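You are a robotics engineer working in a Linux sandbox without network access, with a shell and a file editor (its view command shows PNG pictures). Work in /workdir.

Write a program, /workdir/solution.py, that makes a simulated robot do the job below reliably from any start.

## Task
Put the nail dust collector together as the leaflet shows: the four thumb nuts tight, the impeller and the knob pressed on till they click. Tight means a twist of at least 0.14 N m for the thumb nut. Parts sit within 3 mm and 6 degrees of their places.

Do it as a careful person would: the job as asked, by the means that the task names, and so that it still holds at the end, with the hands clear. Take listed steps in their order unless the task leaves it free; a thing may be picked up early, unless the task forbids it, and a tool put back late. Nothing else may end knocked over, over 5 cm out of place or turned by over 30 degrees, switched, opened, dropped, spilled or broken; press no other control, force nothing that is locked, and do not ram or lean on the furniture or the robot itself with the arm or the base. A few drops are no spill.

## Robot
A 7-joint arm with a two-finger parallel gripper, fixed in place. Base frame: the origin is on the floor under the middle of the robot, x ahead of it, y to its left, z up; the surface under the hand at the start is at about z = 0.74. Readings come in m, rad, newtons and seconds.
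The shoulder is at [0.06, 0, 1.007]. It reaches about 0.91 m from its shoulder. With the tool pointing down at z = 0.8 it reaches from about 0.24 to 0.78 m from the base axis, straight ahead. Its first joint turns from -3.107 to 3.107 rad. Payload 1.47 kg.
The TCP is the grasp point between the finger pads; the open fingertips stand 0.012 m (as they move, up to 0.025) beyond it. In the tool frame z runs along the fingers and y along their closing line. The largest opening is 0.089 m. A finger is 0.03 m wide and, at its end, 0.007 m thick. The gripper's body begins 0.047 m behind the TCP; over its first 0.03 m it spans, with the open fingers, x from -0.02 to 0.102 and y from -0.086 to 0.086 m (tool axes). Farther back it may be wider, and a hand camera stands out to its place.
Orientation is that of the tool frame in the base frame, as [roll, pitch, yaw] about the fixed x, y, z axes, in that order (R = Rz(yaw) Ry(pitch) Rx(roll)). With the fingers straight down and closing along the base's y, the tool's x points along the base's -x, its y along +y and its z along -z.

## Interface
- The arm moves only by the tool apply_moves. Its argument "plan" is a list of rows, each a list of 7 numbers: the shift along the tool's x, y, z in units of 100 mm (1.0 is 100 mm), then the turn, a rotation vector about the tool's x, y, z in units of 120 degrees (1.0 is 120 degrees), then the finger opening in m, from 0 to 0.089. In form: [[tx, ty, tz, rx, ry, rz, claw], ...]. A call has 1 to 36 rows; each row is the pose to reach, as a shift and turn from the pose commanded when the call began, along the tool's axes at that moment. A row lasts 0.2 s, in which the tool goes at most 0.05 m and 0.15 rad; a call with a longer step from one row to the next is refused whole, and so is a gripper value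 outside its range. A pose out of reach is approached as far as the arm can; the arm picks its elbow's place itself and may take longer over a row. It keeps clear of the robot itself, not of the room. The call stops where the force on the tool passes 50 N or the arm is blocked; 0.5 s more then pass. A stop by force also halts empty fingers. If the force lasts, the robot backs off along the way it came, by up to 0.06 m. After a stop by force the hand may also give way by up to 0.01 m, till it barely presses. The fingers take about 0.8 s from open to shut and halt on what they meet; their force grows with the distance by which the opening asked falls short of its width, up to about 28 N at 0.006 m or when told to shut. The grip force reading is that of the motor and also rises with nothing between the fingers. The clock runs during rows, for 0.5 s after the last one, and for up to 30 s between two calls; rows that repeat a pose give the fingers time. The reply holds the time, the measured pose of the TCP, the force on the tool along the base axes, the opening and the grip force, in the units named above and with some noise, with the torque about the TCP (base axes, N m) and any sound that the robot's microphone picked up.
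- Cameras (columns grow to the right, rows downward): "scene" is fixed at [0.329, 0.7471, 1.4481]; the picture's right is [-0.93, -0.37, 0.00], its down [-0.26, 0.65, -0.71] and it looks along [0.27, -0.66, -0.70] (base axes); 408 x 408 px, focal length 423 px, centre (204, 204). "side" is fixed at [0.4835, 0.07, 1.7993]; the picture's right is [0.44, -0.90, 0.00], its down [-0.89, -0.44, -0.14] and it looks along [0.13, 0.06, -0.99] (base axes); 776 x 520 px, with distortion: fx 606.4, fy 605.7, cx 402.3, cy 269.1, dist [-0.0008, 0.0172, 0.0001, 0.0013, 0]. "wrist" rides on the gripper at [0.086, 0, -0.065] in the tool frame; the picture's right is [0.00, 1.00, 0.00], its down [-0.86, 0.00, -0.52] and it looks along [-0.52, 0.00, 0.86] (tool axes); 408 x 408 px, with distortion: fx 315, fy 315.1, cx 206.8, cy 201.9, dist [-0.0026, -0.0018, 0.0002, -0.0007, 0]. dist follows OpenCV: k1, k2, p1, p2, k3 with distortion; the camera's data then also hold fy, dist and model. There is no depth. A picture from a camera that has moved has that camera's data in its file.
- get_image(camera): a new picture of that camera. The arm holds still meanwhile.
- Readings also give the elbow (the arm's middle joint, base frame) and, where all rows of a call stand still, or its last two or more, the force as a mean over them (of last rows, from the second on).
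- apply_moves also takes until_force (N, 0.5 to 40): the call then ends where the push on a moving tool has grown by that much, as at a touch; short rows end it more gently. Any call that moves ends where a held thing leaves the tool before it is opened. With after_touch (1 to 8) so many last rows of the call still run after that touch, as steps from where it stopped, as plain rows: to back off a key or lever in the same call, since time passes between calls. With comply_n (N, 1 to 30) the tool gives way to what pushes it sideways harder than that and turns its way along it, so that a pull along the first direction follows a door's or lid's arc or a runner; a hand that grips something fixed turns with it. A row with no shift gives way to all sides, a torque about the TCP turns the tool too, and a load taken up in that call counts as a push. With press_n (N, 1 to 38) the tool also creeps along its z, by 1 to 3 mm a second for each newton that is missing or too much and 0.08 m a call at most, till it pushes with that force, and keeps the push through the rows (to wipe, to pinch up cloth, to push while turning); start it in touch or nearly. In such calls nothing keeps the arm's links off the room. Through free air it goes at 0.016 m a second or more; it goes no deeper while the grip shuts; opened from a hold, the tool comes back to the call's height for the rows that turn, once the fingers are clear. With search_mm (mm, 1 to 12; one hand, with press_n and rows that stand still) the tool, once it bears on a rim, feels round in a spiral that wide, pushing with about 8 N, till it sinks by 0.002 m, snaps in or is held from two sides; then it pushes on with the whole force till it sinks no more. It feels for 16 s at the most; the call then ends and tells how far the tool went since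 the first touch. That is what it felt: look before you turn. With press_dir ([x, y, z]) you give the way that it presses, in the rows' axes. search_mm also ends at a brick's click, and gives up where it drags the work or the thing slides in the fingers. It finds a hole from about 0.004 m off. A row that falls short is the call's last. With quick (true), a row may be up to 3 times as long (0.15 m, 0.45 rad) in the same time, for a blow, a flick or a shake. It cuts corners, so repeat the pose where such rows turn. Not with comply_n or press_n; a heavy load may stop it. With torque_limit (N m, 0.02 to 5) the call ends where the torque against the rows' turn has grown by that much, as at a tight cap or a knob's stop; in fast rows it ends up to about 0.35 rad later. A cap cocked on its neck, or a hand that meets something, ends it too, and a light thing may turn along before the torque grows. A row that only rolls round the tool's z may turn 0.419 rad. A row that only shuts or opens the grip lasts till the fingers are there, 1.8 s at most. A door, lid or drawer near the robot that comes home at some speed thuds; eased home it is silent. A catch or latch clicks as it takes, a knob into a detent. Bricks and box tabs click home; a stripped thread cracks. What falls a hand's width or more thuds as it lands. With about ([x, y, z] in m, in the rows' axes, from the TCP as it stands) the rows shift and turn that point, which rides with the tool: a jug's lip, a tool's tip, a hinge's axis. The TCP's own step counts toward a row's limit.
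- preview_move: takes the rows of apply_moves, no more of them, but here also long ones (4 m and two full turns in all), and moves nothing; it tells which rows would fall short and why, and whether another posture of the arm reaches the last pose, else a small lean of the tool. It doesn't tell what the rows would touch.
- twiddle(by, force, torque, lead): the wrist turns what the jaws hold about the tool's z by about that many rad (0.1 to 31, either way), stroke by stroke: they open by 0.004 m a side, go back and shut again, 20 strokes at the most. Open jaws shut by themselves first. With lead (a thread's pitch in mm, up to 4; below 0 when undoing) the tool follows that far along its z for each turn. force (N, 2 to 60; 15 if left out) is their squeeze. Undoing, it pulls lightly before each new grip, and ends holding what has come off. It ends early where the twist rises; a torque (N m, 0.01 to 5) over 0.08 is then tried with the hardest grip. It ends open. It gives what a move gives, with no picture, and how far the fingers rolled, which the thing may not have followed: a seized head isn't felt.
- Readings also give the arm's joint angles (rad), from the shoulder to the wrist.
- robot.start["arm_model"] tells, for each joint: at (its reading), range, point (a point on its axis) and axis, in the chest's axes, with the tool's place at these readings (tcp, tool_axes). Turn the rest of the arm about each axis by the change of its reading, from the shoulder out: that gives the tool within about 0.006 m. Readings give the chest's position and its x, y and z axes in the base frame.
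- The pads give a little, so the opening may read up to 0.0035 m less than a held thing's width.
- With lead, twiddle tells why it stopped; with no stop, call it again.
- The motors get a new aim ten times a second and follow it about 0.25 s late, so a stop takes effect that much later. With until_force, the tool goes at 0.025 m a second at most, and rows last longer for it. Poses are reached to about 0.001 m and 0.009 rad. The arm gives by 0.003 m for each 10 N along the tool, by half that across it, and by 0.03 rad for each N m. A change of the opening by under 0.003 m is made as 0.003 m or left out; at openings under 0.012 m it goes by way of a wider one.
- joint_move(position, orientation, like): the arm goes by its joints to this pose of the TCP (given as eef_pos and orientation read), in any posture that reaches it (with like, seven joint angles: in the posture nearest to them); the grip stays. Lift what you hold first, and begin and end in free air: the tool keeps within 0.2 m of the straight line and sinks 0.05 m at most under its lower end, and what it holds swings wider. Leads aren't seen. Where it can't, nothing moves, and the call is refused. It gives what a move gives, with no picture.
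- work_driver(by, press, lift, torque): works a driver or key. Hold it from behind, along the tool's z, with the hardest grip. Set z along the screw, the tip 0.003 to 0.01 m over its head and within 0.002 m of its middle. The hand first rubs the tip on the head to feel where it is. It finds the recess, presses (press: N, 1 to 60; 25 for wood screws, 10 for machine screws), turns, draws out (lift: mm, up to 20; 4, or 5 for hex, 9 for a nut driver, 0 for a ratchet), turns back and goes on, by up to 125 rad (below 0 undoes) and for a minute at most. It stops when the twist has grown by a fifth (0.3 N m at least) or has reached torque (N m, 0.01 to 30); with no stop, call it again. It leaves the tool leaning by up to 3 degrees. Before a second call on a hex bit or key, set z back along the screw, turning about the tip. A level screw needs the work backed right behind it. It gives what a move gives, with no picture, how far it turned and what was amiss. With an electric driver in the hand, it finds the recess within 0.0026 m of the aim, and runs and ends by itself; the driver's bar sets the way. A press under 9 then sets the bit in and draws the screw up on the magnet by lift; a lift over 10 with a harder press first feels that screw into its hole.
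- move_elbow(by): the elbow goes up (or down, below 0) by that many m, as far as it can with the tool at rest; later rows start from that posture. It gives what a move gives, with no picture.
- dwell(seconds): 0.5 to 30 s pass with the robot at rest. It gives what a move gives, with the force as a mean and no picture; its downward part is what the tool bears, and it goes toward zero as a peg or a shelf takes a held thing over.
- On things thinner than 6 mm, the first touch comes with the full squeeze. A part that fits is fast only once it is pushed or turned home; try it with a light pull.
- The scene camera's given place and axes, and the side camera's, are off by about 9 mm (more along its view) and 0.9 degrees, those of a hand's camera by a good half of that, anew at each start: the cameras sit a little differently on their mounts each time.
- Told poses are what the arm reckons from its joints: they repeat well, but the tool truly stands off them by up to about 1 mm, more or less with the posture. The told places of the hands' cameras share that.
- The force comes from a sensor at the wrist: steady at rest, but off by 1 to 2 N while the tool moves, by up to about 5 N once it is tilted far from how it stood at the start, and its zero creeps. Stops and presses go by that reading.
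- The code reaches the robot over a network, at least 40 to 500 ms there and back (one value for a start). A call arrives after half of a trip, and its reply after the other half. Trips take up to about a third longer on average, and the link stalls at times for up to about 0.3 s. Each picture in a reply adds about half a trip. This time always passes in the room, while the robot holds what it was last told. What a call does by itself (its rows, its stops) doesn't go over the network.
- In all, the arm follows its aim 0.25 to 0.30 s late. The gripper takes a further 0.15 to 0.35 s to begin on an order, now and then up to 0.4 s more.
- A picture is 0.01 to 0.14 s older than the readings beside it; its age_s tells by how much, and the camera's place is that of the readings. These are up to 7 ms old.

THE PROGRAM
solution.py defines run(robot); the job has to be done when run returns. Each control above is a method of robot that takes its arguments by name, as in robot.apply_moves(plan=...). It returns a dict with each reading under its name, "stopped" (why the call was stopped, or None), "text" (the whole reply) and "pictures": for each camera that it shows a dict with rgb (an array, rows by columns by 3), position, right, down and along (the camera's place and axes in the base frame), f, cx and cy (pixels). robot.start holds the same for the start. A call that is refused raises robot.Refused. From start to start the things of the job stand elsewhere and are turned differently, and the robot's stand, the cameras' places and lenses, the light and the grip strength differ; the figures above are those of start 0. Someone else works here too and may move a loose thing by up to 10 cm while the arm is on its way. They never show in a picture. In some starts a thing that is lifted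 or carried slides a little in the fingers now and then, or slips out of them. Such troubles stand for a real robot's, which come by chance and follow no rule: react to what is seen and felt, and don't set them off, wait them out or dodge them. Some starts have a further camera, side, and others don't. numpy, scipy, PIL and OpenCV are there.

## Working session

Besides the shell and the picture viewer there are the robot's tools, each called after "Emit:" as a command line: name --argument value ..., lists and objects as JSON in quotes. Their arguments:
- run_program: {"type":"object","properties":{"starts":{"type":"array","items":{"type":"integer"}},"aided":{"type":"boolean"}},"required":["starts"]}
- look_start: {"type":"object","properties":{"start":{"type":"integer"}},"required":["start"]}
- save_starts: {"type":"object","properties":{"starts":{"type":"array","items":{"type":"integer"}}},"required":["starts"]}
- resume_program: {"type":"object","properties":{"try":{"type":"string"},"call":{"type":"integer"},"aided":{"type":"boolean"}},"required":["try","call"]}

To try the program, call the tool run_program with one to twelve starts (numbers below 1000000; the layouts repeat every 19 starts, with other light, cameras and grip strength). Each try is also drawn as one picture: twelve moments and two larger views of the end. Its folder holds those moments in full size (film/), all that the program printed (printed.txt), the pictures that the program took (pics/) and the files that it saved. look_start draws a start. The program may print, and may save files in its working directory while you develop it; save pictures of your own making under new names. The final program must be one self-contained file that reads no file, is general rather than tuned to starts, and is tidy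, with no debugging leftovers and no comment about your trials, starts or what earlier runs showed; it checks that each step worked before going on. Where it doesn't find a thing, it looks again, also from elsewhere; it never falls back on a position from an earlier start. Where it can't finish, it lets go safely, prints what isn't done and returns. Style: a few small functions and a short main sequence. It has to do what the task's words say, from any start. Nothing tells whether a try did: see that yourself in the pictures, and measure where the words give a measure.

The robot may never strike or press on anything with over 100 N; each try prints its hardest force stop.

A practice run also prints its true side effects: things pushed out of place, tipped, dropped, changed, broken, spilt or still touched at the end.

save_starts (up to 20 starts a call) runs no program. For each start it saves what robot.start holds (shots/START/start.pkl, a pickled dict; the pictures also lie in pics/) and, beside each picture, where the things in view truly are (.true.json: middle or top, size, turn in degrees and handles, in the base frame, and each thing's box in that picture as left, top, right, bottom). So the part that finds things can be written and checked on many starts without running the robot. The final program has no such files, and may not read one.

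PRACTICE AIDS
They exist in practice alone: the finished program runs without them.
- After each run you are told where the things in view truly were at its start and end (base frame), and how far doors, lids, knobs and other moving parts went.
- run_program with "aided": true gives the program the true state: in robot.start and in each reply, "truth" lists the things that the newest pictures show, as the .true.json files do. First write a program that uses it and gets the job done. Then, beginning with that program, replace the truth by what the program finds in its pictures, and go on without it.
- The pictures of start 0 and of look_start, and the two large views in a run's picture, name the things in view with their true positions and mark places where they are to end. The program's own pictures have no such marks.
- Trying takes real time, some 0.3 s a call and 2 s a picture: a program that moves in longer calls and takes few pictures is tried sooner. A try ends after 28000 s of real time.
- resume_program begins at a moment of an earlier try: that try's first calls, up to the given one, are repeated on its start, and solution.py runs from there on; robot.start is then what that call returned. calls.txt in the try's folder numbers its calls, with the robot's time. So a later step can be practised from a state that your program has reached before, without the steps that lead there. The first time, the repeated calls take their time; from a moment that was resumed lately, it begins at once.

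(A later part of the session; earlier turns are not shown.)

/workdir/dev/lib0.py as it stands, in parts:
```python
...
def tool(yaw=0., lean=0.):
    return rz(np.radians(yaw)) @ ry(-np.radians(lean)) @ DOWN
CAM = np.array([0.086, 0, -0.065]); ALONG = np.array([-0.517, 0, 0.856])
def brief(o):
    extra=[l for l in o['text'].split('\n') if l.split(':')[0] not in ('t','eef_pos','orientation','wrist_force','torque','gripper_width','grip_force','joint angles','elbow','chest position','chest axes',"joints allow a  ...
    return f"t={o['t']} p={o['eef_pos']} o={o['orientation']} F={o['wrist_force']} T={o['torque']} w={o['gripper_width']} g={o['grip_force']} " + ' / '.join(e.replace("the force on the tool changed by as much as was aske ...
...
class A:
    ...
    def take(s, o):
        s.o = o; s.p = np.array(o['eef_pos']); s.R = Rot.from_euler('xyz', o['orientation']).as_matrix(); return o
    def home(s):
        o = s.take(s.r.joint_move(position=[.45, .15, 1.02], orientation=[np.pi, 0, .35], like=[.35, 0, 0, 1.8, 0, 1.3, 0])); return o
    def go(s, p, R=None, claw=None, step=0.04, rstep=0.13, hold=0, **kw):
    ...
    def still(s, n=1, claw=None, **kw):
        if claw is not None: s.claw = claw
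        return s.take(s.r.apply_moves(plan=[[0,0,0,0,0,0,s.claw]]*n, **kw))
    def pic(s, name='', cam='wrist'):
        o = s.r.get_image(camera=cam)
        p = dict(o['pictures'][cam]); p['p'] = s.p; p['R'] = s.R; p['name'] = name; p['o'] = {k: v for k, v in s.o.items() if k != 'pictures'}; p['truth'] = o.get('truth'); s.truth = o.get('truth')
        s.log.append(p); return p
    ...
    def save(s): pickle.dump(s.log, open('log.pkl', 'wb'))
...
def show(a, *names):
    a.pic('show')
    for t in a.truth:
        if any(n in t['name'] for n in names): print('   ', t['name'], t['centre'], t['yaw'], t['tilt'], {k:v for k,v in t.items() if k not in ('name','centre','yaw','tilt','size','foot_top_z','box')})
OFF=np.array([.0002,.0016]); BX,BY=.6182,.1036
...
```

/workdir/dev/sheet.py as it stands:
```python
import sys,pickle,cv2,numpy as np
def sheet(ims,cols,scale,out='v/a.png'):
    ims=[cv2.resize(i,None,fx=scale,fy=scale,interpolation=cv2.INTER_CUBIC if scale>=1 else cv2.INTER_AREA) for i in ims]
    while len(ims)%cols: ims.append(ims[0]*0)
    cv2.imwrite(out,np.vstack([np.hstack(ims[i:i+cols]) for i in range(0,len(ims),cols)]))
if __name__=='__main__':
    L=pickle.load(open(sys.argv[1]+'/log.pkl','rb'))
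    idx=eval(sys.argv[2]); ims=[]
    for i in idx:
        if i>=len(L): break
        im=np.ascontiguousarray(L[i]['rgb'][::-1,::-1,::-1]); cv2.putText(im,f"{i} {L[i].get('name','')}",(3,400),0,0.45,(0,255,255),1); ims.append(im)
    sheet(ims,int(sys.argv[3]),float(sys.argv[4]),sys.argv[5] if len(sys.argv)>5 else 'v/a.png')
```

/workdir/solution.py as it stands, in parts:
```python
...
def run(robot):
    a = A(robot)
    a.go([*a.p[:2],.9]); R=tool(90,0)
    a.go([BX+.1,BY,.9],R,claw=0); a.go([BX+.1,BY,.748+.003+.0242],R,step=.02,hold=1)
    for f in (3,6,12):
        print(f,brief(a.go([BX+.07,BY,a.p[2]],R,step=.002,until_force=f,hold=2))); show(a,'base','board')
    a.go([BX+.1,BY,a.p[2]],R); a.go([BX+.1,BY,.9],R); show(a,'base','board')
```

Emit:
resume_program --try "runs/006_start12" --call 60 --aided true

```text
start 12: the program ran to its end; ended at 276 s after 12 calls; force stops 0; side effects: none; picture: runs/007_start12/film.png
truly, at the start (base frame, m): damper sleeve middle [0.496, 0.097, 0.754], turned 144.0 degrees; damper sleeve middle [0.517, 0.188, 0.754], turned -1.0 degrees; damper sleeve middle [0.481, 0.136, 0.754], turned -91.0 degrees; damper sleeve middle [0.488, 0.052, 0.754], turned -90.0 degrees; fan frame middle [0.458, 0.377, 0.76], turned -90.0 degrees; collector cover middle [0.649, 0.348, 0.799], turned -94.0 degrees; pleated filter middle [0.638, -0.133, 0.758], turned -90.0 degrees; intake grille middle [0.478, -0.153, 0.758], turned -97.0 degrees; thumb nut middle [0.433, 0.187, 0.754], turned -90.0 degrees; thumb nut middle [0.433, 0.142, 0.754], turned -90.0 degrees; thumb nut middle [0.528, -0.048, 0.754], turned -40.0 degrees; thumb nut middle [0.445, 0.045, 0.754], turned 174.0 degrees; impeller middle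 [0.443, 0.257, 0.761], turned -90.0 degrees; speed knob middle [0.581, -0.028, 0.756], turned -20.0 degrees; collector work board middle [0.553, 0.102, 0.744], turned -90.0 degrees; collector base middle [0.618, 0.102, 0.782], turned -90.0 degrees
truly, at the end (base frame, m): damper sleeve middle [0.658, 0.161, 0.774], turned 113.0 degrees; damper sleeve middle [0.658, 0.079, 0.774], turned 77.0 degrees; damper sleeve middle [0.576, 0.16, 0.774], turned -102.0 degrees; damper sleeve middle [0.576, 0.078, 0.774], turned -90.0 degrees; fan frame middle [0.618, 0.121, 0.792], turned -90.0 degrees; collector cover middle [0.649, 0.348, 0.799], turned -94.0 degrees; pleated filter middle [0.638, -0.133, 0.758], turned -90.0 degrees; intake grille middle [0.478, -0.153, 0.758], turned -97.0 degrees; thumb nut middle [0.576, 0.079, 0.811], turned -137.0 degrees; thumb nut middle [0.433, 0.142, 0.754], turned -90.0 degrees; thumb nut middle [0.528, -0.048, 0.754], turned -40.0 degrees; thumb nut middle [0.445, 0.045, 0.754], turned 174.0 degrees; impeller middle [0.443, 0.257, 0.761], turned -90.0 degrees; speed knob middle [0.581, -0.028, 0.756], turned -20.0 degrees; collector base middle [0.617, 0.102, 0.782], turned -90.0 degrees; collector work board middle [0.553, 0.102, 0.744], turned -90.0 degrees
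3 t=269.6 p=[0.6645, 0.0938, 0.8993] o=[-3.14, -0.003, 2.756] F=[-0.2, 0.7, 0.3] T=[-0.11, -0.02, 0.0] w=0.0 g=22.9 out of reach, approached as far as the arm can: row 1 (row 1: joint 7 at its end (1 is at the shoulder); short by 0.002 m and 0.087 rad)
    collector base [0.617, 0.102, 0.782] -90.0 0 {}
    collector work board [0.553, 0.102, 0.744] -90.0 0 {}
6 t=271.1 p=[0.6645, 0.0939, 0.8993] o=[-3.14, -0.003, 2.756] F=[-0.2, 0.8, 0.1] T=[-0.13, -0.02, 0.01] w=0.0 g=22.7 out of reach, approached as far as the arm can: row 1 (row 1: joint 7 at its end (1 is at the shoulder); short by 0.002 m and 0.087 rad)
    collector base [0.617, 0.102, 0.782] -90.0 0 {}
    collector work board [0.553, 0.102, 0.744] -90.0 0 {}
12 t=272.7 p=[0.6645, 0.0939, 0.8993] o=[-3.14, -0.003, 2.756] F=[-0.3, 0.6, 0.2] T=[-0.1, -0.05, 0.0] w=0.0 g=22.9 out of reach, approached as far as the arm can: row 1 (row 1: joint 7 at its end (1 is at the shoulder); short by 0.002 m and 0.087 rad)
    collector base [0.617, 0.102, 0.782] -90.0 0 {}
    collector work board [0.553, 0.102, 0.744] -90.0 0 {}
    collector base [0.617, 0.102, 0.782] -90.0 0 {}
    collector work board [0.553, 0.102, 0.744] -90.0 0 {}
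```

```bash
cd /workdir; sed -i 's/a.go(\[\*a.p\[:2\],.9\]); R=tool(90,0)/a.go([*a.p[:2],.9]); a.home(); R=tool(90,0)/' solution.py; tail -8 solution.py | head -3
```

```text
STUDS=[(BX+i*.04125,BY+.018+j*.04125) for i in(1,-1) for j in(1,-1)]
def run(robot):
    a = A(robot)
```

Emit:
resume_program --try "runs/006_start12" --call 60 --aided true

```text
start 12: the program ran to its end; ended at 282 s after 13 calls; force stops 0; side effects: none; picture: runs/008_start12/film.png
truly, at the start (base frame, m): damper sleeve middle [0.496, 0.097, 0.754], turned 144.0 degrees; damper sleeve middle [0.517, 0.188, 0.754], turned -1.0 degrees; damper sleeve middle [0.481, 0.136, 0.754], turned -91.0 degrees; damper sleeve middle [0.488, 0.052, 0.754], turned -90.0 degrees; fan frame middle [0.458, 0.377, 0.76], turned -90.0 degrees; collector cover middle [0.649, 0.348, 0.799], turned -94.0 degrees; pleated filter middle [0.638, -0.133, 0.758], turned -90.0 degrees; intake grille middle [0.478, -0.153, 0.758], turned -97.0 degrees; thumb nut middle [0.433, 0.187, 0.754], turned -90.0 degrees; thumb nut middle [0.433, 0.142, 0.754], turned -90.0 degrees; thumb nut middle [0.528, -0.048, 0.754], turned -40.0 degrees; thumb nut middle [0.445, 0.045, 0.754], turned 174.0 degrees; impeller middle [0.443, 0.257, 0.761], turned -90.0 degrees; speed knob middle [0.581, -0.028, 0.756], turned -20.0 degrees; collector work board middle [0.553, 0.102, 0.744], turned -90.0 degrees; collector base middle [0.618, 0.102, 0.782], turned -90.0 degrees
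truly, at the end (base frame, m): damper sleeve middle [0.645, 0.161, 0.774], turned 112.0 degrees; damper sleeve middle [0.644, 0.079, 0.774], turned 77.0 degrees; damper sleeve middle [0.563, 0.161, 0.774], turned -103.0 degrees; fan frame middle [0.604, 0.121, 0.792], turned -91.0 degrees; collector cover middle [0.649, 0.348, 0.799], turned -94.0 degrees; pleated filter middle [0.638, -0.133, 0.758], turned -90.0 degrees; intake grille middle [0.478, -0.153, 0.758], turned -97.0 degrees; thumb nut middle [0.562, 0.08, 0.811], turned -137.0 degrees; thumb nut middle [0.433, 0.142, 0.754], turned -90.0 degrees; thumb nut middle [0.528, -0.048, 0.754], turned -40.0 degrees; thumb nut middle [0.445, 0.045, 0.754], turned 174.0 degrees; impeller middle [0.443, 0.257, 0.761], turned -90.0 degrees; speed knob middle [0.581, -0.028, 0.756], turned -20.0 degrees; collector base middle [0.603, 0.102, 0.782], turned -91.0 degrees; collector leaflet middle [0.861, 0.011, 0.873], turned -86.0 degrees; collector work board middle [0.553, 0.102, 0.744], turned -90.0 degrees
3 t=272.0 p=[0.7104, 0.1036, 0.7745] o=[-3.138, 0.004, 1.576] F=[0.0, 0.5, -0.1] T=[-0.08, -0.08, 0.0] w=0.0 g=23.0 stopped in row 6: TOUCH
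    collector base [0.617, 0.102, 0.782] -90.0 0 {}
    collector work board [0.553, 0.102, 0.744] -90.0 0 {}
6 t=273.9 p=[0.7101, 0.1034, 0.7752] o=[3.14, 0.003, 1.576] F=[-0.4, 0.4, 0.5] T=[-0.06, -0.06, 0.0] w=0.0 g=22.5 stopped in row 3: TOUCH
    collector base [0.617, 0.102, 0.782] -90.0 0 {}
    collector work board [0.553, 0.102, 0.744] -90.0 0 {}
12 t=277.9 p=[0.6928, 0.103, 0.7777] o=[3.129, -0.002, 1.565] F=[9.0, 0.9, 0.1] T=[-0.13, -0.19, -0.03] w=0.0 g=22.5 mean force: [8.53, 0.71, 0.29]
    collector base [0.604, 0.102, 0.782] -91.0 0 {}
    collector work board [0.553, 0.102, 0.744] -90.0 0 {}
    collector base [0.603, 0.102, 0.782] -91.0 0 {}
    collector work board [0.553, 0.102, 0.744] -90.0 0 {}
```

```bash
cd /workdir
cat dev/lib0.py > solution.py; cat >> solution.py <<'EOF'
def run(robot):
    a = A(robot)
    a.go([*a.p[:2],.9]); a.home()
    c=np.array([BX-.0005,BY+.0185])
    n=np.array([.443,.257])+OFF; R=tool(0,0)
    a.go([*n,.86],R,claw=.046); a.go([*n,.748+.017+.0247],R,step=.02,hold=1,until_force=8)
    print('grip',brief(a.still(claw=0))); a.go([*n,.88],R); a.pic('imp')
    a.go([*c,.88],R); a.go([*c,.85],R,hold=1); a.pic('above')
    print('down',brief(a.go([*c,.82],R,step=.002,until_force=4))); show(a,'impel')
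    print('search',brief(a.still(2,press_n=10,search_mm=4))); show(a,'impel')
    print('press',brief(a.still(10,press_n=20))); show(a,'impel')
    print('press',brief(a.still(10,press_n=36))); show(a,'impel')
    a.still(claw=.042); a.go([*a.p[:2],.9]); show(a,'impel','base')
    # cover
    y=np.radians(-94); U=np.array([np.cos(y),np.sin(y)]); V=np.array([-U[1],U[0]])
    g=np.array([.649,.348])+OFF-.071*V; R=tool(86,0)
    a.go([*g,.92],R,claw=.04); a.go([*g,.839-.020+.025],R,step=.02,hold=1,until_force=8); print(brief(a.take(robot.dwell(seconds=1))))
    print('grip',brief(a.still(claw=0))); a.go([*g,.95],R,step=.02); print(brief(a.take(robot.dwell(seconds=1)))); show(a,'cover')
    a.pic('side','side'); a.pic('scene','scene')
    g=np.array([BX-.0005-.071,BY]); R=tool(90,0)
    a.go([*g,.95],R); a.go([*g,.88],R,hold=1); a.pic('above')
    print('down',brief(a.go([*g,.845],R,step=.002,until_force=8))); show(a,'cover','base')
    a.still(claw=.036); a.go([*a.p[:2],.93]); show(a,'cover','base')
    # filter
    n=np.array([.638,-.133])+OFF; R=tool(0,0)
    a.go([*n,.93],R,claw=.022); a.go([*n,.80]); print('touch',brief(a.go([*n,.775],R,step=.002,until_force=3))); a.go(a.p+[0,0,.002],R)
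    print('grip',brief(a.still(claw=0))); a.go([*n,.92],R); show(a,'filter')
    a.go([*c,.92],R); a.go([*c,.885],R,hold=1); a.pic('above')
    print('down',brief(a.go([*c,.83],R,step=.002,until_force=6))); show(a,'filter')
    a.still(claw=.02); a.go([*a.p[:2],.93]); show(a,'filter')
    # grille
    n=np.array([.478,-.153])+OFF; R=tool(-7,0)
    a.go([*n,.93],R,claw=.022); a.go([*n,.80]); print('touch',brief(a.go([*n,.77],R,step=.002,until_force=3))); a.go(a.p+[0,0,.002],R)
    print('grip',brief(a.still(claw=0))); a.go([*n,.92],R); show(a,'grille'); R=tool(0,0)
    a.go([*c,.92],R); a.go([*c,.88],R,hold=1); a.pic('above')
    print('down',brief(a.go([*c,.85],R,step=.002,until_force=6))); show(a,'grille')
    a.still(claw=.02); a.go([*a.p[:2],.93]); show(a,'grille')
    # knob
    n=np.array([.581,-.028])+OFF; R=tool(90,0); c=np.array([BX-.0005-.030,BY-.070])
    a.go([.5,-.04,.93],R,claw=.036); a.go([*n,.93],R);  print('touch',brief(a.go([*n,.748+.005+.025],R,step=.02,until_force=8)))
    print('grip',brief(a.still(claw=0))); a.go([*n,.91],R); show(a,'knob')
    a.go([*c,.91],R); a.go([*c,.886],R,hold=1); a.pic('above')
    print('down',brief(a.go([*c,.86],R,step=.002,until_force=4))); show(a,'knob')
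    print('search',brief(a.still(2,press_n=10,search_mm=4))); show(a,'knob')
    print('press',brief(a.still(10,press_n=20))); show(a,'knob')
    print('press',brief(a.still(10,press_n=36))); show(a,'knob')
    a.still(claw=.036); a.go([*a.p[:2],.95]); show(a,'knob','base')
    a.save()
EOF
```

```text
(no output)
```

Emit:
resume_program --try "runs/006_start12" --call 60 --aided true

```text
start 12: the program ran to its end; ended at 426 s after 88 calls; force stops 0; side effects: none; picture: runs/009_start12/film.png
truly, at the start (base frame, m): damper sleeve middle [0.496, 0.097, 0.754], turned 144.0 degrees; damper sleeve middle [0.517, 0.188, 0.754], turned -1.0 degrees; damper sleeve middle [0.481, 0.136, 0.754], turned -91.0 degrees; damper sleeve middle [0.488, 0.052, 0.754], turned -90.0 degrees; fan frame middle [0.458, 0.377, 0.76], turned -90.0 degrees; collector cover middle [0.649, 0.348, 0.799], turned -94.0 degrees; pleated filter middle [0.638, -0.133, 0.758], turned -90.0 degrees; intake grille middle [0.478, -0.153, 0.758], turned -97.0 degrees; thumb nut middle [0.433, 0.187, 0.754], turned -90.0 degrees; thumb nut middle [0.433, 0.142, 0.754], turned -90.0 degrees; thumb nut middle [0.528, -0.048, 0.754], turned -40.0 degrees; thumb nut middle [0.445, 0.045, 0.754], turned 174.0 degrees; impeller middle [0.443, 0.257, 0.761], turned -90.0 degrees; speed knob middle [0.581, -0.028, 0.756], turned -20.0 degrees; collector work board middle [0.553, 0.102, 0.744], turned -90.0 degrees; collector base middle [0.618, 0.102, 0.782], turned -90.0 degrees
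truly, at the end (base frame, m): damper sleeve middle [0.657, 0.16, 0.774], turned 113.0 degrees; damper sleeve middle [0.658, 0.078, 0.774], turned 77.0 degrees; damper sleeve middle [0.576, 0.16, 0.774], turned -102.0 degrees; fan frame middle [0.617, 0.12, 0.792], turned -90.0 degrees; collector cover middle [0.618, 0.101, 0.811], turned -90.0 degrees; pleated filter middle [0.618, 0.119, 0.834], turned -90.0 degrees; intake grille middle [0.618, 0.12, 0.854], turned -90.0 degrees; thumb nut middle [0.576, 0.078, 0.811], turned -137.0 degrees; thumb nut middle [0.433, 0.142, 0.754], turned -90.0 degrees; thumb nut middle [0.528, -0.048, 0.754], turned -40.0 degrees; thumb nut middle [0.445, 0.045, 0.754], turned 174.0 degrees; impeller middle [0.617, 0.12, 0.802], turned -90.0 degrees; speed knob middle [0.588, 0.031, 0.862], turned -15.0 degrees; collector base middle [0.617, 0.101, 0.782], turned -90.0 degrees; collector work board middle [0.553, 0.102, 0.744], turned -90.0 degrees; collector leaflet middle [0.861, 0.011, 0.873], turned -86.0 degrees
0 p=[0.6386, -0.1316, 0.78] o=[-3.141, 0.0, 0.001] F=[0.1, 0.6, 0.9] T=[-0.09, 0.0, 0.01] w=0.0218 g=0.0 stopped in row 13: TOUCH
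grip t=340.9 p=[0.6386, -0.1314, 0.7819] o=[-3.141, 0.0, 0.001] F=[-0.7, 0.4, 0.5] T=[-0.08, -0.09, 0.01] w=0.0061 g=27.4 mean force: [-0.68, 0.29, 0.48]
    pleated filter [0.637, -0.131, 0.897] -90.0 0 {}
down t=349.4 p=[0.6178, 0.1203, 0.8805] o=[-3.134, 0.0, 0.0] F=[-0.3, -1.7, 1.6] T=[-0.09, -0.01, 0.01] w=0.0064 g=27.5 stopped in row 6: TOUCH
    pleated filter [0.617, 0.121, 0.857] -90.0 4 {}
    pleated filter [0.618, 0.12, 0.845] -90.0 10 {}
touch t=360.8 p=[0.4781, -0.1518, 0.7789] o=[3.141, -0.001, -0.121] F=[0.0, 0.8, 0.5] T=[-0.13, 0.0, 0.01] w=0.016 g=0.1 stopped in row 13: TOUCH
grip t=363.4 p=[0.4779, -0.1516, 0.7811] o=[3.141, 0.0, -0.128] F=[0.2, 0.8, 0.4] T=[-0.15, -0.04, 0.0] w=0.0061 g=27.4 mean force: [-0.06, 0.69, 0.4]
    intake grille [0.479, -0.151, 0.897] -97.0 0 {}
down t=371.9 p=[0.6176, 0.121, 0.8768] o=[3.14, 0.002, 0.002] F=[0.4, -1.8, 0.6] T=[-0.13, 0.0, 0.02] w=0.0061 g=27.2 stopped in row 6: TOUCH
    intake grille [0.618, 0.121, 0.854] -90.0 0 {}
    intake grille [0.618, 0.121, 0.854] -90.0 0 {}
touch t=388.1 p=[0.5817, -0.0259, 0.7837] o=[3.14, -0.007, 1.574] F=[-0.1, 0.5, 0.1] T=[-0.09, -0.02, 0.0] w=0.0358 g=0.0 stopped in row 8: TOUCH
grip t=389.8 p=[0.5811, -0.0267, 0.784] o=[3.138, -0.005, 1.566] F=[-0.2, 0.6, 0.6] T=[-0.14, -0.02, -0.01] w=0.024 g=27.9 mean force: [-0.17, 0.58, 0.49]
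    speed knob [0.582, -0.027, 0.883] -19.0 1 {}
down t=396.3 p=[0.5877, 0.0334, 0.8889] o=[3.138, 0.004, 1.571] F=[-1.0, 0.4, 1.6] T=[-0.06, -0.1, -0.02] w=0.024 g=28.1 stopped in row 2: TOUCH
    speed knob [0.588, 0.032, 0.862] -19.0 0 {}
search t=414.3 p=[0.586, 0.0321, 0.8887] o=[-3.138, 0.023, 1.63] F=[-5.1, -0.3, 12.7] T=[-0.14, -0.12, -0.02] w=0.024 g=27.9 mean force: [-0.5, 0.8, 7.71] / the tool went since the first touch: [-0.0016, -0.0014, -0.0001]
    speed knob [0.586, 0.031, 0.862] -15.0 0 {}
press t=417.8 p=[0.5862, 0.0321, 0.8887] o=[-3.138, 0.023, 1.632] F=[-6.6, 0.0, 20.1] T=[-0.16, 0.1, 0.0] w=0.024 g=27.2 mean force: [-6.45, -0.01, 19.19]
    speed knob [0.586, 0.031, 0.862] -15.0 0 {}
press t=421.2 p=[0.5877, 0.0322, 0.8886] o=[-3.141, 0.026, 1.63] F=[-12.9, -1.3, 35.7] T=[-0.19, 0.32, 0.0] w=0.024 g=27.8 mean force: [-12.33, -1.03, 34.19]
    speed knob [0.588, 0.031, 0.862] -15.0 0 {}
    speed knob [0.588, 0.031, 0.862] -15.0 0 {}
    collector base [0.617, 0.101, 0.782] -90.0 0 {}
```

```bash
cd /workdir; head -26 runs/009_start12/printed.txt | cut -c1-330 | sed 's/mean force: [^/]*//'; python3 - <<'EOF'
import pickle,sys
sys.path.insert(0,'dev')
from sheet import *
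L=pickle.load(open('runs/009_start12/log.pkl','rb'))
print([(i,p['name']) for i,p in enumerate(L) if p['name']!='show'])
EOF
python3 dev/sheet.py runs/009_start12 "[0,1,6,7,10,12,14,16,20,22,23,27]" 6 0.8
```

```text
grip t=272.4 p=[0.4428, 0.258, 0.7903] o=[-3.14, 0.004, 0.0] F=[-0.4, 0.6, 0.6] T=[-0.12, -0.05, 0.0] w=0.0326 g=28.2 
down t=281.5 p=[0.6173, 0.121, 0.8316] o=[3.141, 0.002, -0.002] F=[-0.1, -0.5, 0.2] T=[-0.1, -0.1, 0.0] w=0.0326 g=28.1 stopped in row 12: TOUCH
    impeller [0.618, 0.121, 0.803] -90.0 0 {}
search t=289.1 p=[0.6161, 0.12, 0.8316] o=[-3.133, -0.014, 0.003] F=[-1.1, -0.3, 1.8] T=[-0.08, -0.02, 0.0] w=0.0326 g=28.1 / the tool went since the first touch: [-0.0014, -0.0009, 0.0003] / stopped in row 2: it sank and bears again, or is held from two sides; the commanded pose is now the measu
    impeller [0.617, 0.12, 0.803] -90.0 1 {}
press t=292.5 p=[0.6167, 0.12, 0.8315] o=[-3.135, -0.019, 0.005] F=[-12.1, -2.2, 20.3] T=[-0.26, 0.16, 0.0] w=0.0326 g=27.7 
    impeller [0.617, 0.12, 0.803] -90.0 0 {}
press t=295.8 p=[0.6188, 0.1197, 0.8259] o=[-3.131, -0.024, 0.003] F=[-17.4, -3.9, 36.3] T=[-0.22, 0.4, -0.02] w=0.0326 g=28.0 / heard: snap
    impeller [0.617, 0.12, 0.802] -90.0 1 {}
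    impeller [0.617, 0.12, 0.802] -90.0 0 {}
    collector base [0.617, 0.102, 0.782] -90.0 0 {}
t=309.7 p=[0.5787, 0.3541, 0.8438] o=[-3.14, -0.006, 1.497] F=[-0.5, 0.7, 0.3] T=[-0.11, -0.07, 0.0] w=0.0416 g=0.1 
grip t=311.4 p=[0.5787, 0.3542, 0.8438] o=[-3.14, -0.006, 1.497] F=[-0.4, 0.8, 0.2] T=[-0.11, -0.22, -0.03] w=0.0182 g=27.9 
t=315.5 p=[0.5785, 0.3551, 0.9501] o=[-3.139, 0.005, 1.505] F=[-0.2, 0.6, -2.4] T=[-0.03, 0.17, 0.01] w=0.0182 g=27.6 
    collector cover [0.649, 0.349, 0.906] -94.0 1 {}
down t=325.4 p=[0.5465, 0.1037, 0.8562] o=[3.14, -0.002, 1.573] F=[-0.5, 0.9, -1.5] T=[0.0, 0.03, 0.0] w=0.0179 g=27.2 stopped in row 16: TOUCH
    collector cover [0.618, 0.102, 0.812] -90.0 0 {}
    collector base [0.617, 0.102, 0.782] -90.0 0 {}
    collector cover [0.618, 0.102, 0.811] -90.0 0 {}
    collector base [0.617, 0.102, 0.782] -90.0 0 {}
touch t=338.0 p=[0.6386, -0.1316, 0.78] o=[-3.141, 0.0, 0.001] F=[0.1, 0.6, 0.9] T=[-0.09, 0.0, 0.01] w=0.0218 g=0.0 stopped in row 13: TOUCH
grip t=340.9 p=[0.6386, -0.1314, 0.7819] o=[-3.141, 0.0, 0.001] F=[-0.7, 0.4, 0.5] T=[-0.08, -0.09, 0.01] w=0.0061 g=27.4 
    pleated filter [0.637, -0.131, 0.897] -90.0 0 {}
down t=349.4 p=[0.6178, 0.1203, 0.8805] o=[-3.134, 0.0, 0.0] F=[-0.3, -1.7, 1.6] T=[-0.09, -0.01, 0.01] w=0.0064 g=27.5 stopped in row 6: TOUCH
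    pleated filter [0.617, 0.121, 0.857] -90.0 4 {}
    pleated filter [0.618, 0.12, 0.845] -90.0 10 {}
[(0, 'imp'), (1, 'above'), (8, 'side'), (9, 'scene'), (10, 'above'), (14, 'above'), (18, 'above'), (22, 'above')]
```

View /workdir/v/a.png

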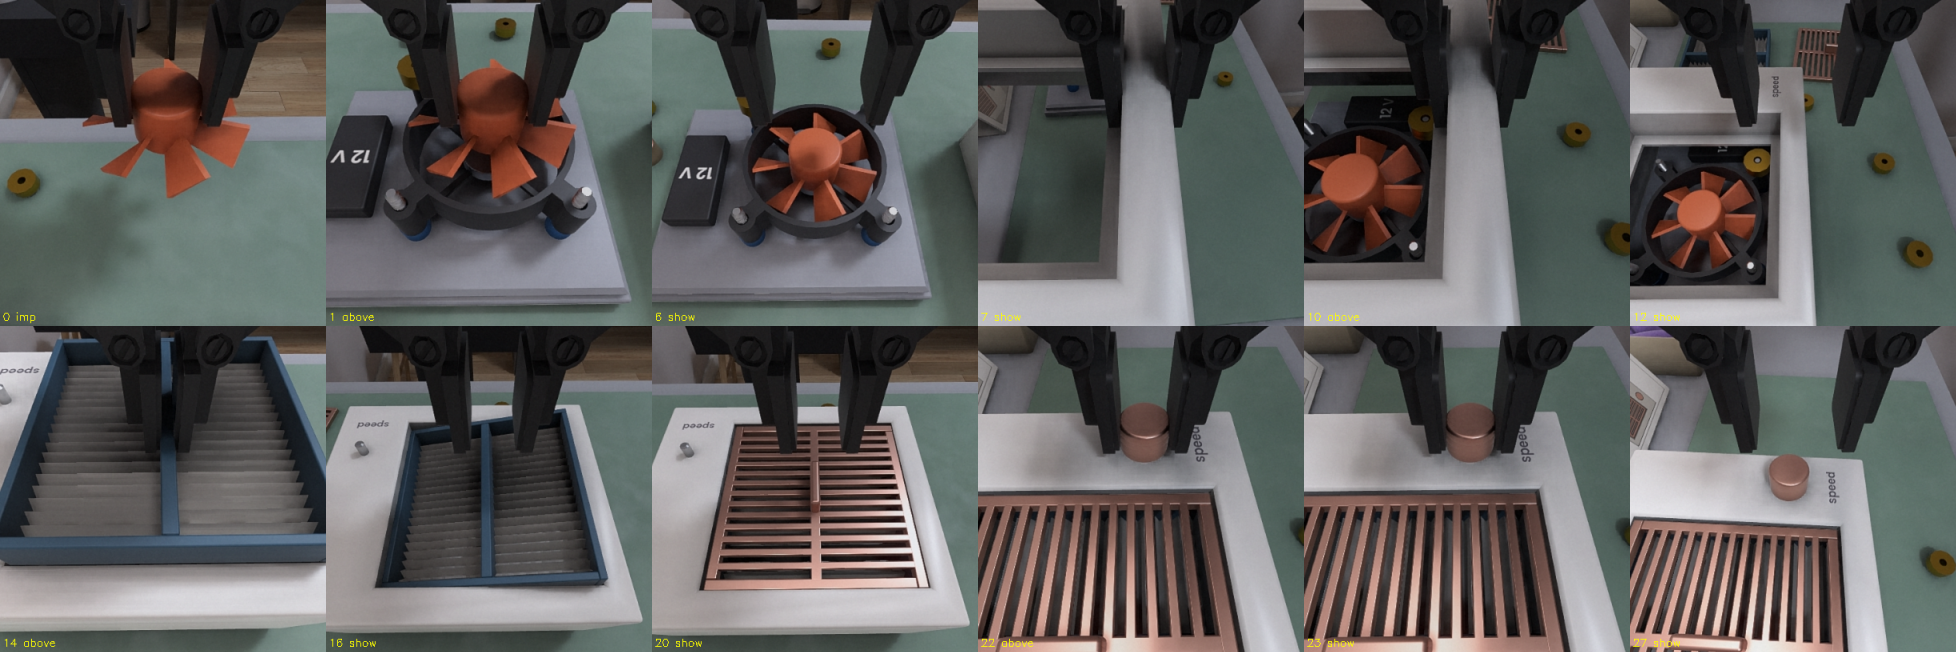

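```bash
cd /workdir
tail -3 runs/009_start12/calls.txt; cat dev/lib0.py > solution.py; cat >> solution.py <<'EOF'
def run(robot):
    a = A(robot); c=np.array([.588,.031])+OFF; R=tool(90,0)
    a.go([*c,.91],R,claw=0,hold=4)
    print('down',brief(a.go([*c,.88],R,step=.002,until_force=4)))
    for f in (15,25,32,38):
        print('press',brief(a.still(10,press_n=f,comply_n=2)))
    show(a,'knob')
    for k in range(4):
        print('more',brief(a.take(robot.apply_moves(plan=[[0,0,.007,0,0,0,0]]*2))))
    a.go([*a.p[:2],.95]); show(a,'knob','base')
    a.save()
EOF
```

```text
146 424.0 s apply_moves
147 425.3 s apply_moves
148 425.7 s get_image
```

Emit:
resume_program --try "runs/009_start12" --call 148 --aided true

```text
start 12: the program ran to its end; ended at 450 s after 13 calls; force stops 0; side effects: none; picture: runs/010_start12/film.png
truly, at the start (base frame, m): damper sleeve middle [0.496, 0.097, 0.754], turned 144.0 degrees; damper sleeve middle [0.517, 0.188, 0.754], turned -1.0 degrees; damper sleeve middle [0.481, 0.136, 0.754], turned -91.0 degrees; damper sleeve middle [0.488, 0.052, 0.754], turned -90.0 degrees; fan frame middle [0.458, 0.377, 0.76], turned -90.0 degrees; collector cover middle [0.649, 0.348, 0.799], turned -94.0 degrees; pleated filter middle [0.638, -0.133, 0.758], turned -90.0 degrees; intake grille middle [0.478, -0.153, 0.758], turned -97.0 degrees; thumb nut middle [0.433, 0.187, 0.754], turned -90.0 degrees; thumb nut middle [0.433, 0.142, 0.754], turned -90.0 degrees; thumb nut middle [0.528, -0.048, 0.754], turned -40.0 degrees; thumb nut middle [0.445, 0.045, 0.754], turned 174.0 degrees; impeller middle [0.443, 0.257, 0.761], turned -90.0 degrees; speed knob middle [0.581, -0.028, 0.756], turned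 -20.0 degrees; collector work board middle [0.553, 0.102, 0.744], turned -90.0 degrees; collector base middle [0.618, 0.102, 0.782], turned -90.0 degrees
truly, at the end (base frame, m): damper sleeve middle [0.657, 0.16, 0.774], turned 113.0 degrees; damper sleeve middle [0.658, 0.078, 0.774], turned 77.0 degrees; damper sleeve middle [0.576, 0.16, 0.774], turned -102.0 degrees; fan frame middle [0.617, 0.12, 0.792], turned -90.0 degrees; collector cover middle [0.616, 0.101, 0.811], turned -90.0 degrees; pleated filter middle [0.616, 0.118, 0.834], turned -90.0 degrees; intake grille middle [0.616, 0.119, 0.854], turned -90.0 degrees; thumb nut middle [0.576, 0.078, 0.811], turned -137.0 degrees; thumb nut middle [0.433, 0.142, 0.754], turned -90.0 degrees; thumb nut middle [0.528, -0.048, 0.754], turned -40.0 degrees; thumb nut middle [0.445, 0.045, 0.754], turned 174.0 degrees; impeller middle [0.617, 0.12, 0.802], turned -90.0 degrees; speed knob middle [0.586, 0.031, 0.862], turned -15.0 degrees; collector base middle [0.617, 0.101, 0.782], turned -90.0 degrees; collector work board middle [0.553, 0.102, 0.744], turned -90.0 degrees; collector leaflet middle [0.861, 0.011, 0.873], turned -86.0 degrees
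down t=430.7 p=[0.588, 0.0326, 0.8942] o=[-3.14, -0.002, 1.574] F=[-0.8, 0.6, 0.9] T=[-0.09, -0.08, 0.0] w=0.0 g=22.9 stopped in row 11: TOUCH
press t=433.5 p=[0.5879, 0.0327, 0.8941] o=[3.133, 0.001, 1.565] F=[-2.7, 0.3, 15.6] T=[-0.09, 0.05, 0.01] w=0.0 g=22.0 mean force: [-3.71, 0.5, 13.57]
press t=436.4 p=[0.5876, 0.0326, 0.8941] o=[3.121, 0.002, 1.566] F=[-2.1, 0.8, 26.3] T=[-0.13, 0.03, -0.02] w=0.0 g=22.2 mean force: [-3.1, 0.69, 23.58]
press t=439.3 p=[0.5878, 0.0327, 0.894] o=[3.126, 0.005, 1.566] F=[-1.8, 0.2, 32.1] T=[-0.05, 0.01, 0.02] w=0.0 g=21.8 mean force: [-2.56, 0.46, 31.08]
press t=442.2 p=[0.5876, 0.0327, 0.894] o=[3.117, 0.005, 1.564] F=[-0.9, 0.1, 38.5] T=[-0.06, 0.04, -0.02] w=0.0 g=22.2 mean force: [-1.77, 0.21, 37.24]
    speed knob [0.588, 0.031, 0.862] -15.0 0 {}
more t=444.0 p=[0.5876, 0.0327, 0.894] o=[3.117, 0.005, 1.564] F=[-0.9, 0.1, 38.5] T=[-0.07, 0.02, 0.0] w=0.0 g=22.2 
more t=445.3 p=[0.5876, 0.0327, 0.894] o=[3.117, 0.005, 1.564] F=[-1.9, 0.1, 40.5] T=[-0.07, 0.04, 0.0] w=0.0 g=22.3 
more t=446.5 p=[0.5876, 0.0327, 0.894] o=[3.117, 0.005, 1.564] F=[-3.0, -0.1, 41.9] T=[-0.07, 0.04, 0.0] w=0.0 g=22.0 
more t=447.9 p=[0.5876, 0.0327, 0.894] o=[3.117, 0.005, 1.564] F=[-2.8, 0.0, 41.9] T=[-0.07, 0.08, 0.0] w=0.0 g=22.2 
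    speed knob [0.586, 0.031, 0.862] -15.0 0 {}
    collector base [0.617, 0.101, 0.782] -90.0 0 {}
```

```bash
cd /workdir; python3 - <<'EOF'
import pickle,sys
L=pickle.load(open('runs/009_start12/log.pkl','rb'))
print(L[22]['o']['text'][:700]); print([k for k in L[5]['o']])
EOF
```

```text
t: 394.5
eef_pos: [0.5877, 0.0335, 0.8888]
orientation: [3.138, 0.004, 1.571]
wrist_force: [-3.0, 0.1, 6.0]
torque: [-0.09, 0.04, -0.01]
gripper_width: 0.024
grip_force: 28.1
joint angles: [-0.019, 0.276, 0.091, 1.927, -0.035, 0.937, -1.482]
elbow: [0.1901, 0.002, 1.275]
joints allow a turn about the tool's z of: [4.712, -1.571]
chest position: [-0.0002, 0.0, 1.007]
chest axes: [[1.0, 0.0, 0.0002], [0.0, 1.0, 0.0], [-0.0002, 0.0, 1.0]]
heard: snap
['stopped', 'text', 't', 'eef_pos', 'orientation', 'wrist_force', 'mean force', 'torque', 'gripper_width', 'grip_force', 'joint angles', 'elbow', "joints allow a turn about the tool's z of", 'chest position', 'chest axes', 'heard', 'truth']
```

```bash
cd /workdir
mkdir -p src; cat > src/a_geometry.py <<'EOF'
"""Assembles the nail dust collector: sleeves, fan frame, thumb nuts, impeller, cover, filter, grille, knob."""
from dataclasses import dataclass, field
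from itertools import product

import cv2
import numpy as np
from scipy.optimize import least_squares
from scipy.spatial.transform import Rotation

MM = 0.001
DEG = np.pi / 180
UP = np.array([0.0, 0.0, 1.0])
FINGERS_DOWN = np.diag([1.0, -1.0, -1.0, 1.0])
inverse = np.linalg.inv
norm = np.linalg.norm


class Trouble(Exception):
    """A step did not go as planned."""


# ---------------------------------------------------------------- poses

def pose(xyz=(0, 0, 0), yaw=0.0, lean=0.0):
    """A 4 x 4 pose whose x axis has the given heading and is raised by lean."""
    result = np.eye(4)
    result[:3, :3] = Rotation.from_euler("ZY", [yaw, -lean]).as_matrix()
    result[:3, 3] = xyz
    return result


def nudge(step):
    """The pose of a shift and a rotation vector."""
    result = pose(step[:3])
    result[:3, :3] = Rotation.from_rotvec(step[3:]).as_matrix()
    return result


def gap(start, end):
    """The shift and rotation vector from one pose to another, in the axes of the first."""
    between = inverse(start) @ end
    return np.r_[between[:3, 3], Rotation.from_matrix(between[:3, :3]).as_rotvec()]


def raised(where, height):
    return pose((0, 0, height)) @ where


def apply(where, points):
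    return points @ where[:3, :3].T + where[:3, 3]


def heading(where):
    return np.arctan2(where[1, 0], where[0, 0])


def tilt(where):
    return np.arccos(min(1.0, abs(where[2, 2])))


def wrap(angle, period=2 * np.pi):
    return (angle + period / 2) % period - period / 2


def unit(vector):
    return vector / np.maximum(norm(vector, axis=-1, keepdims=True), 1e-9)

EOF
cat > dev/arm0.py <<'EOF'

# ---------------------------------------------------------------- arm

SHOULDER = np.array([0.06, 0.0, 1.007])
UPPER_ARM, FOREARM = 0.2977, 0.3512
WIDE_OPEN = 0.089


def azimuth(point):
    return np.arctan2(point[1] - SHOULDER[1], point[0] - SHOULDER[0])


def posture(tool):
    """Joint angles for a tool pose with the elbow up, and the reach that is left over."""
    along = tool[:3, 2]
    flange = tool[:3, 3] - 0.247 * along - SHOULDER
    forearm = unit(flange)
    for _ in range(8):
        outward = unit(forearm - (forearm @ along) * along)
        wrist = flange - 0.076 * outward
        swing = np.arctan2(wrist[1], wrist[0])
        bend = np.arccos(np.clip((wrist @ wrist - UPPER_ARM ** 2 - FOREARM ** 2) / (2 * UPPER_ARM * FOREARM), -1, 1))
        lift = np.arctan2(norm(wrist[:2]), wrist[2]) - 0.1773
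        lift -= np.arctan2(FOREARM * np.sin(bend), UPPER_ARM + FOREARM * np.cos(bend))
        forearm = pose(yaw=swing, lean=np.pi / 2 - lift - bend - 0.4)[:3, 0]
    across, hinge = pose(yaw=swing)[:3, 1], np.cross(forearm, along)
    joints = [swing, lift, 0.0, bend + 0.4,
              np.arctan2(np.cross(across, hinge) @ forearm, across @ hinge),
              np.arccos(np.clip(forearm @ along, -1, 1)),
              np.arctan2(np.cross(outward, tool[:3, 0]) @ along, outward @ tool[:3, 0])]
    return np.array(joints), UPPER_ARM + FOREARM - norm(wrist)


def reachable(tool, spare=8 * MM):
    """Whether the arm gets there well clear of its limits and of a stretched wrist."""
    joints, left = posture(tool)
    return left > spare and joints[3] < 2.9 and abs(joints[4]) < 1.9 and joints[5] > 0.3 and abs(joints[6]) < 2.7
EOF
python3 - <<'EOF'
exec(open('src/a_geometry.py').read()+open('dev/arm0.py').read())
import pickle
L=pickle.load(open('runs/004_start12/log.pkl','rb'))
for p in L[:17:2]:
    T=np.eye(4);T[:3,:3]=p['R'];T[:3,3]=p['p']
    q,l=posture(T); print(np.round(q,2),round(l,3),p['o']['joint angles'])
EOF
cat src/a_geometry.py dev/arm0.py dev/lib0.py > solution.py; cat >> solution.py <<'EOF'
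def goto(a,T):
    q,_=posture(T)
    a.take(a.r.joint_move(position=T[:3,3].tolist(),orientation=Rot.from_matrix(T[:3,:3]).as_euler('xyz').tolist(),like=q.tolist()))
def lookpose(pt,d,yaws=(0,30,-30,60,-60),leans=(25,15,35,45,55)):
    for l in leans:
        for y in yaws:
            T=pose((0,0,0),azimuth(pt)+y*DEG,l*DEG)@FINGERS_DOWN
            T[:3,3]=np.array(pt)-T[:3,:3]@(CAM+ALONG*d)
            if reachable(T): return T
def run(robot):
    a=A(robot); a.home()
    tr=robot.start['truth']; g=lambda n:[t for t in a.truth if n in t['name']]
    seen={}
    def note():
        for t in a.truth: seen[(t['name'],tuple(t['centre']))]=t
    imp=[t for t in tr if 'impeller' in t['name']][0]['centre']
    by=np.median([t['centre'][1] for t in tr if 'sleeve' in t['name']]); bx=np.median([t['centre'][0] for t in tr if 'sleeve' in t['name']])+.07
    for dy in (-.24,.02,.28):
        T=lookpose([bx,by+dy,.748],.44); goto(a,T); a.pic('survey'); note()
    for y in (60,130,-60,-130):
        T=lookpose([bx-.06,by,.76],.27,(y,),(10,0,20,30))
        if T is not None: goto(a,T); a.pic('cal'); note()
    for n,d,z in (('cover',.3,.83),('frame',.22,.77),('impeller',.2,.77),('base',.26,.77),('knob',.2,.76),('filter',.24,.76),('grille',.24,.76)):
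        t=[t for t in seen.values() if n in t['name']]
        if not t: print('no',n); continue
        T=lookpose([*t[-1]['centre'][:2],z],d)
        if T is None: print('no pose',n); continue
        if a.p[2]<.93: a.go([*a.p[:2],.93])
        goto(a,raised(T,max(0,.93-T[2,3]))); a.go(T[:3,3],T[:3,:3]); a.pic(n); note()
    a.go([*a.p[:2],.95]); a.home(); a.still(claw=.03); a.pic('hand','scene'); a.pic('hand','side')
    a.save()
EOF
```

```text
[ 0.23 -0.14  0.    2.4  -0.33  0.37  0.5 ] 0.295 [0.194, -0.14, 0.035, 2.398, -0.314, 0.372, 0.489]
[ 0.18  0.26  0.    1.86  0.16  0.91 -0.96] 0.164 [-0.003, 0.269, 0.201, 1.862, 0.094, 0.906, -0.909]
[ 0.24  0.2   0.    1.94  0.    1.01 -2.55] 0.181 [-0.122, 0.215, 0.391, 1.936, -0.094, 1.018, -2.478]
[ 0.09  0.14  0.    2.29 -0.3   0.18  1.56] 0.267 [0.3, 0.087, -0.152, 2.447, -0.775, 0.101, 0.902]
[ 0.14  0.22  0.    1.91 -0.    1.02  2.23] 0.174 [0.332, 0.227, -0.208, 1.906, 0.051, 1.018, 2.192]
[ 0.65  0.3   0.    1.71 -0.47  0.75  0.92] 0.133 [0.559, 0.3, 0.099, 1.703, -0.515, 0.761, 0.951]
[ 0.54  1.04  0.    0.43 -0.02  1.6   0.06] 0.0 [0.515, 1.082, 0.159, 0.351, -0.162, 1.641, 0.084]
[ 0.33  0.53  0.    1.39  0.57  1.1  -1.47] 0.077 [-0.045, 0.581, 0.522, 1.408, 0.258, 1.025, -1.306]
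[ 0.47  0.97  0.    0.54 -0.    1.63  1.52] 0.002 [0.492, 0.983, -0.08, 0.525, 0.065, 1.635, 1.499]
```

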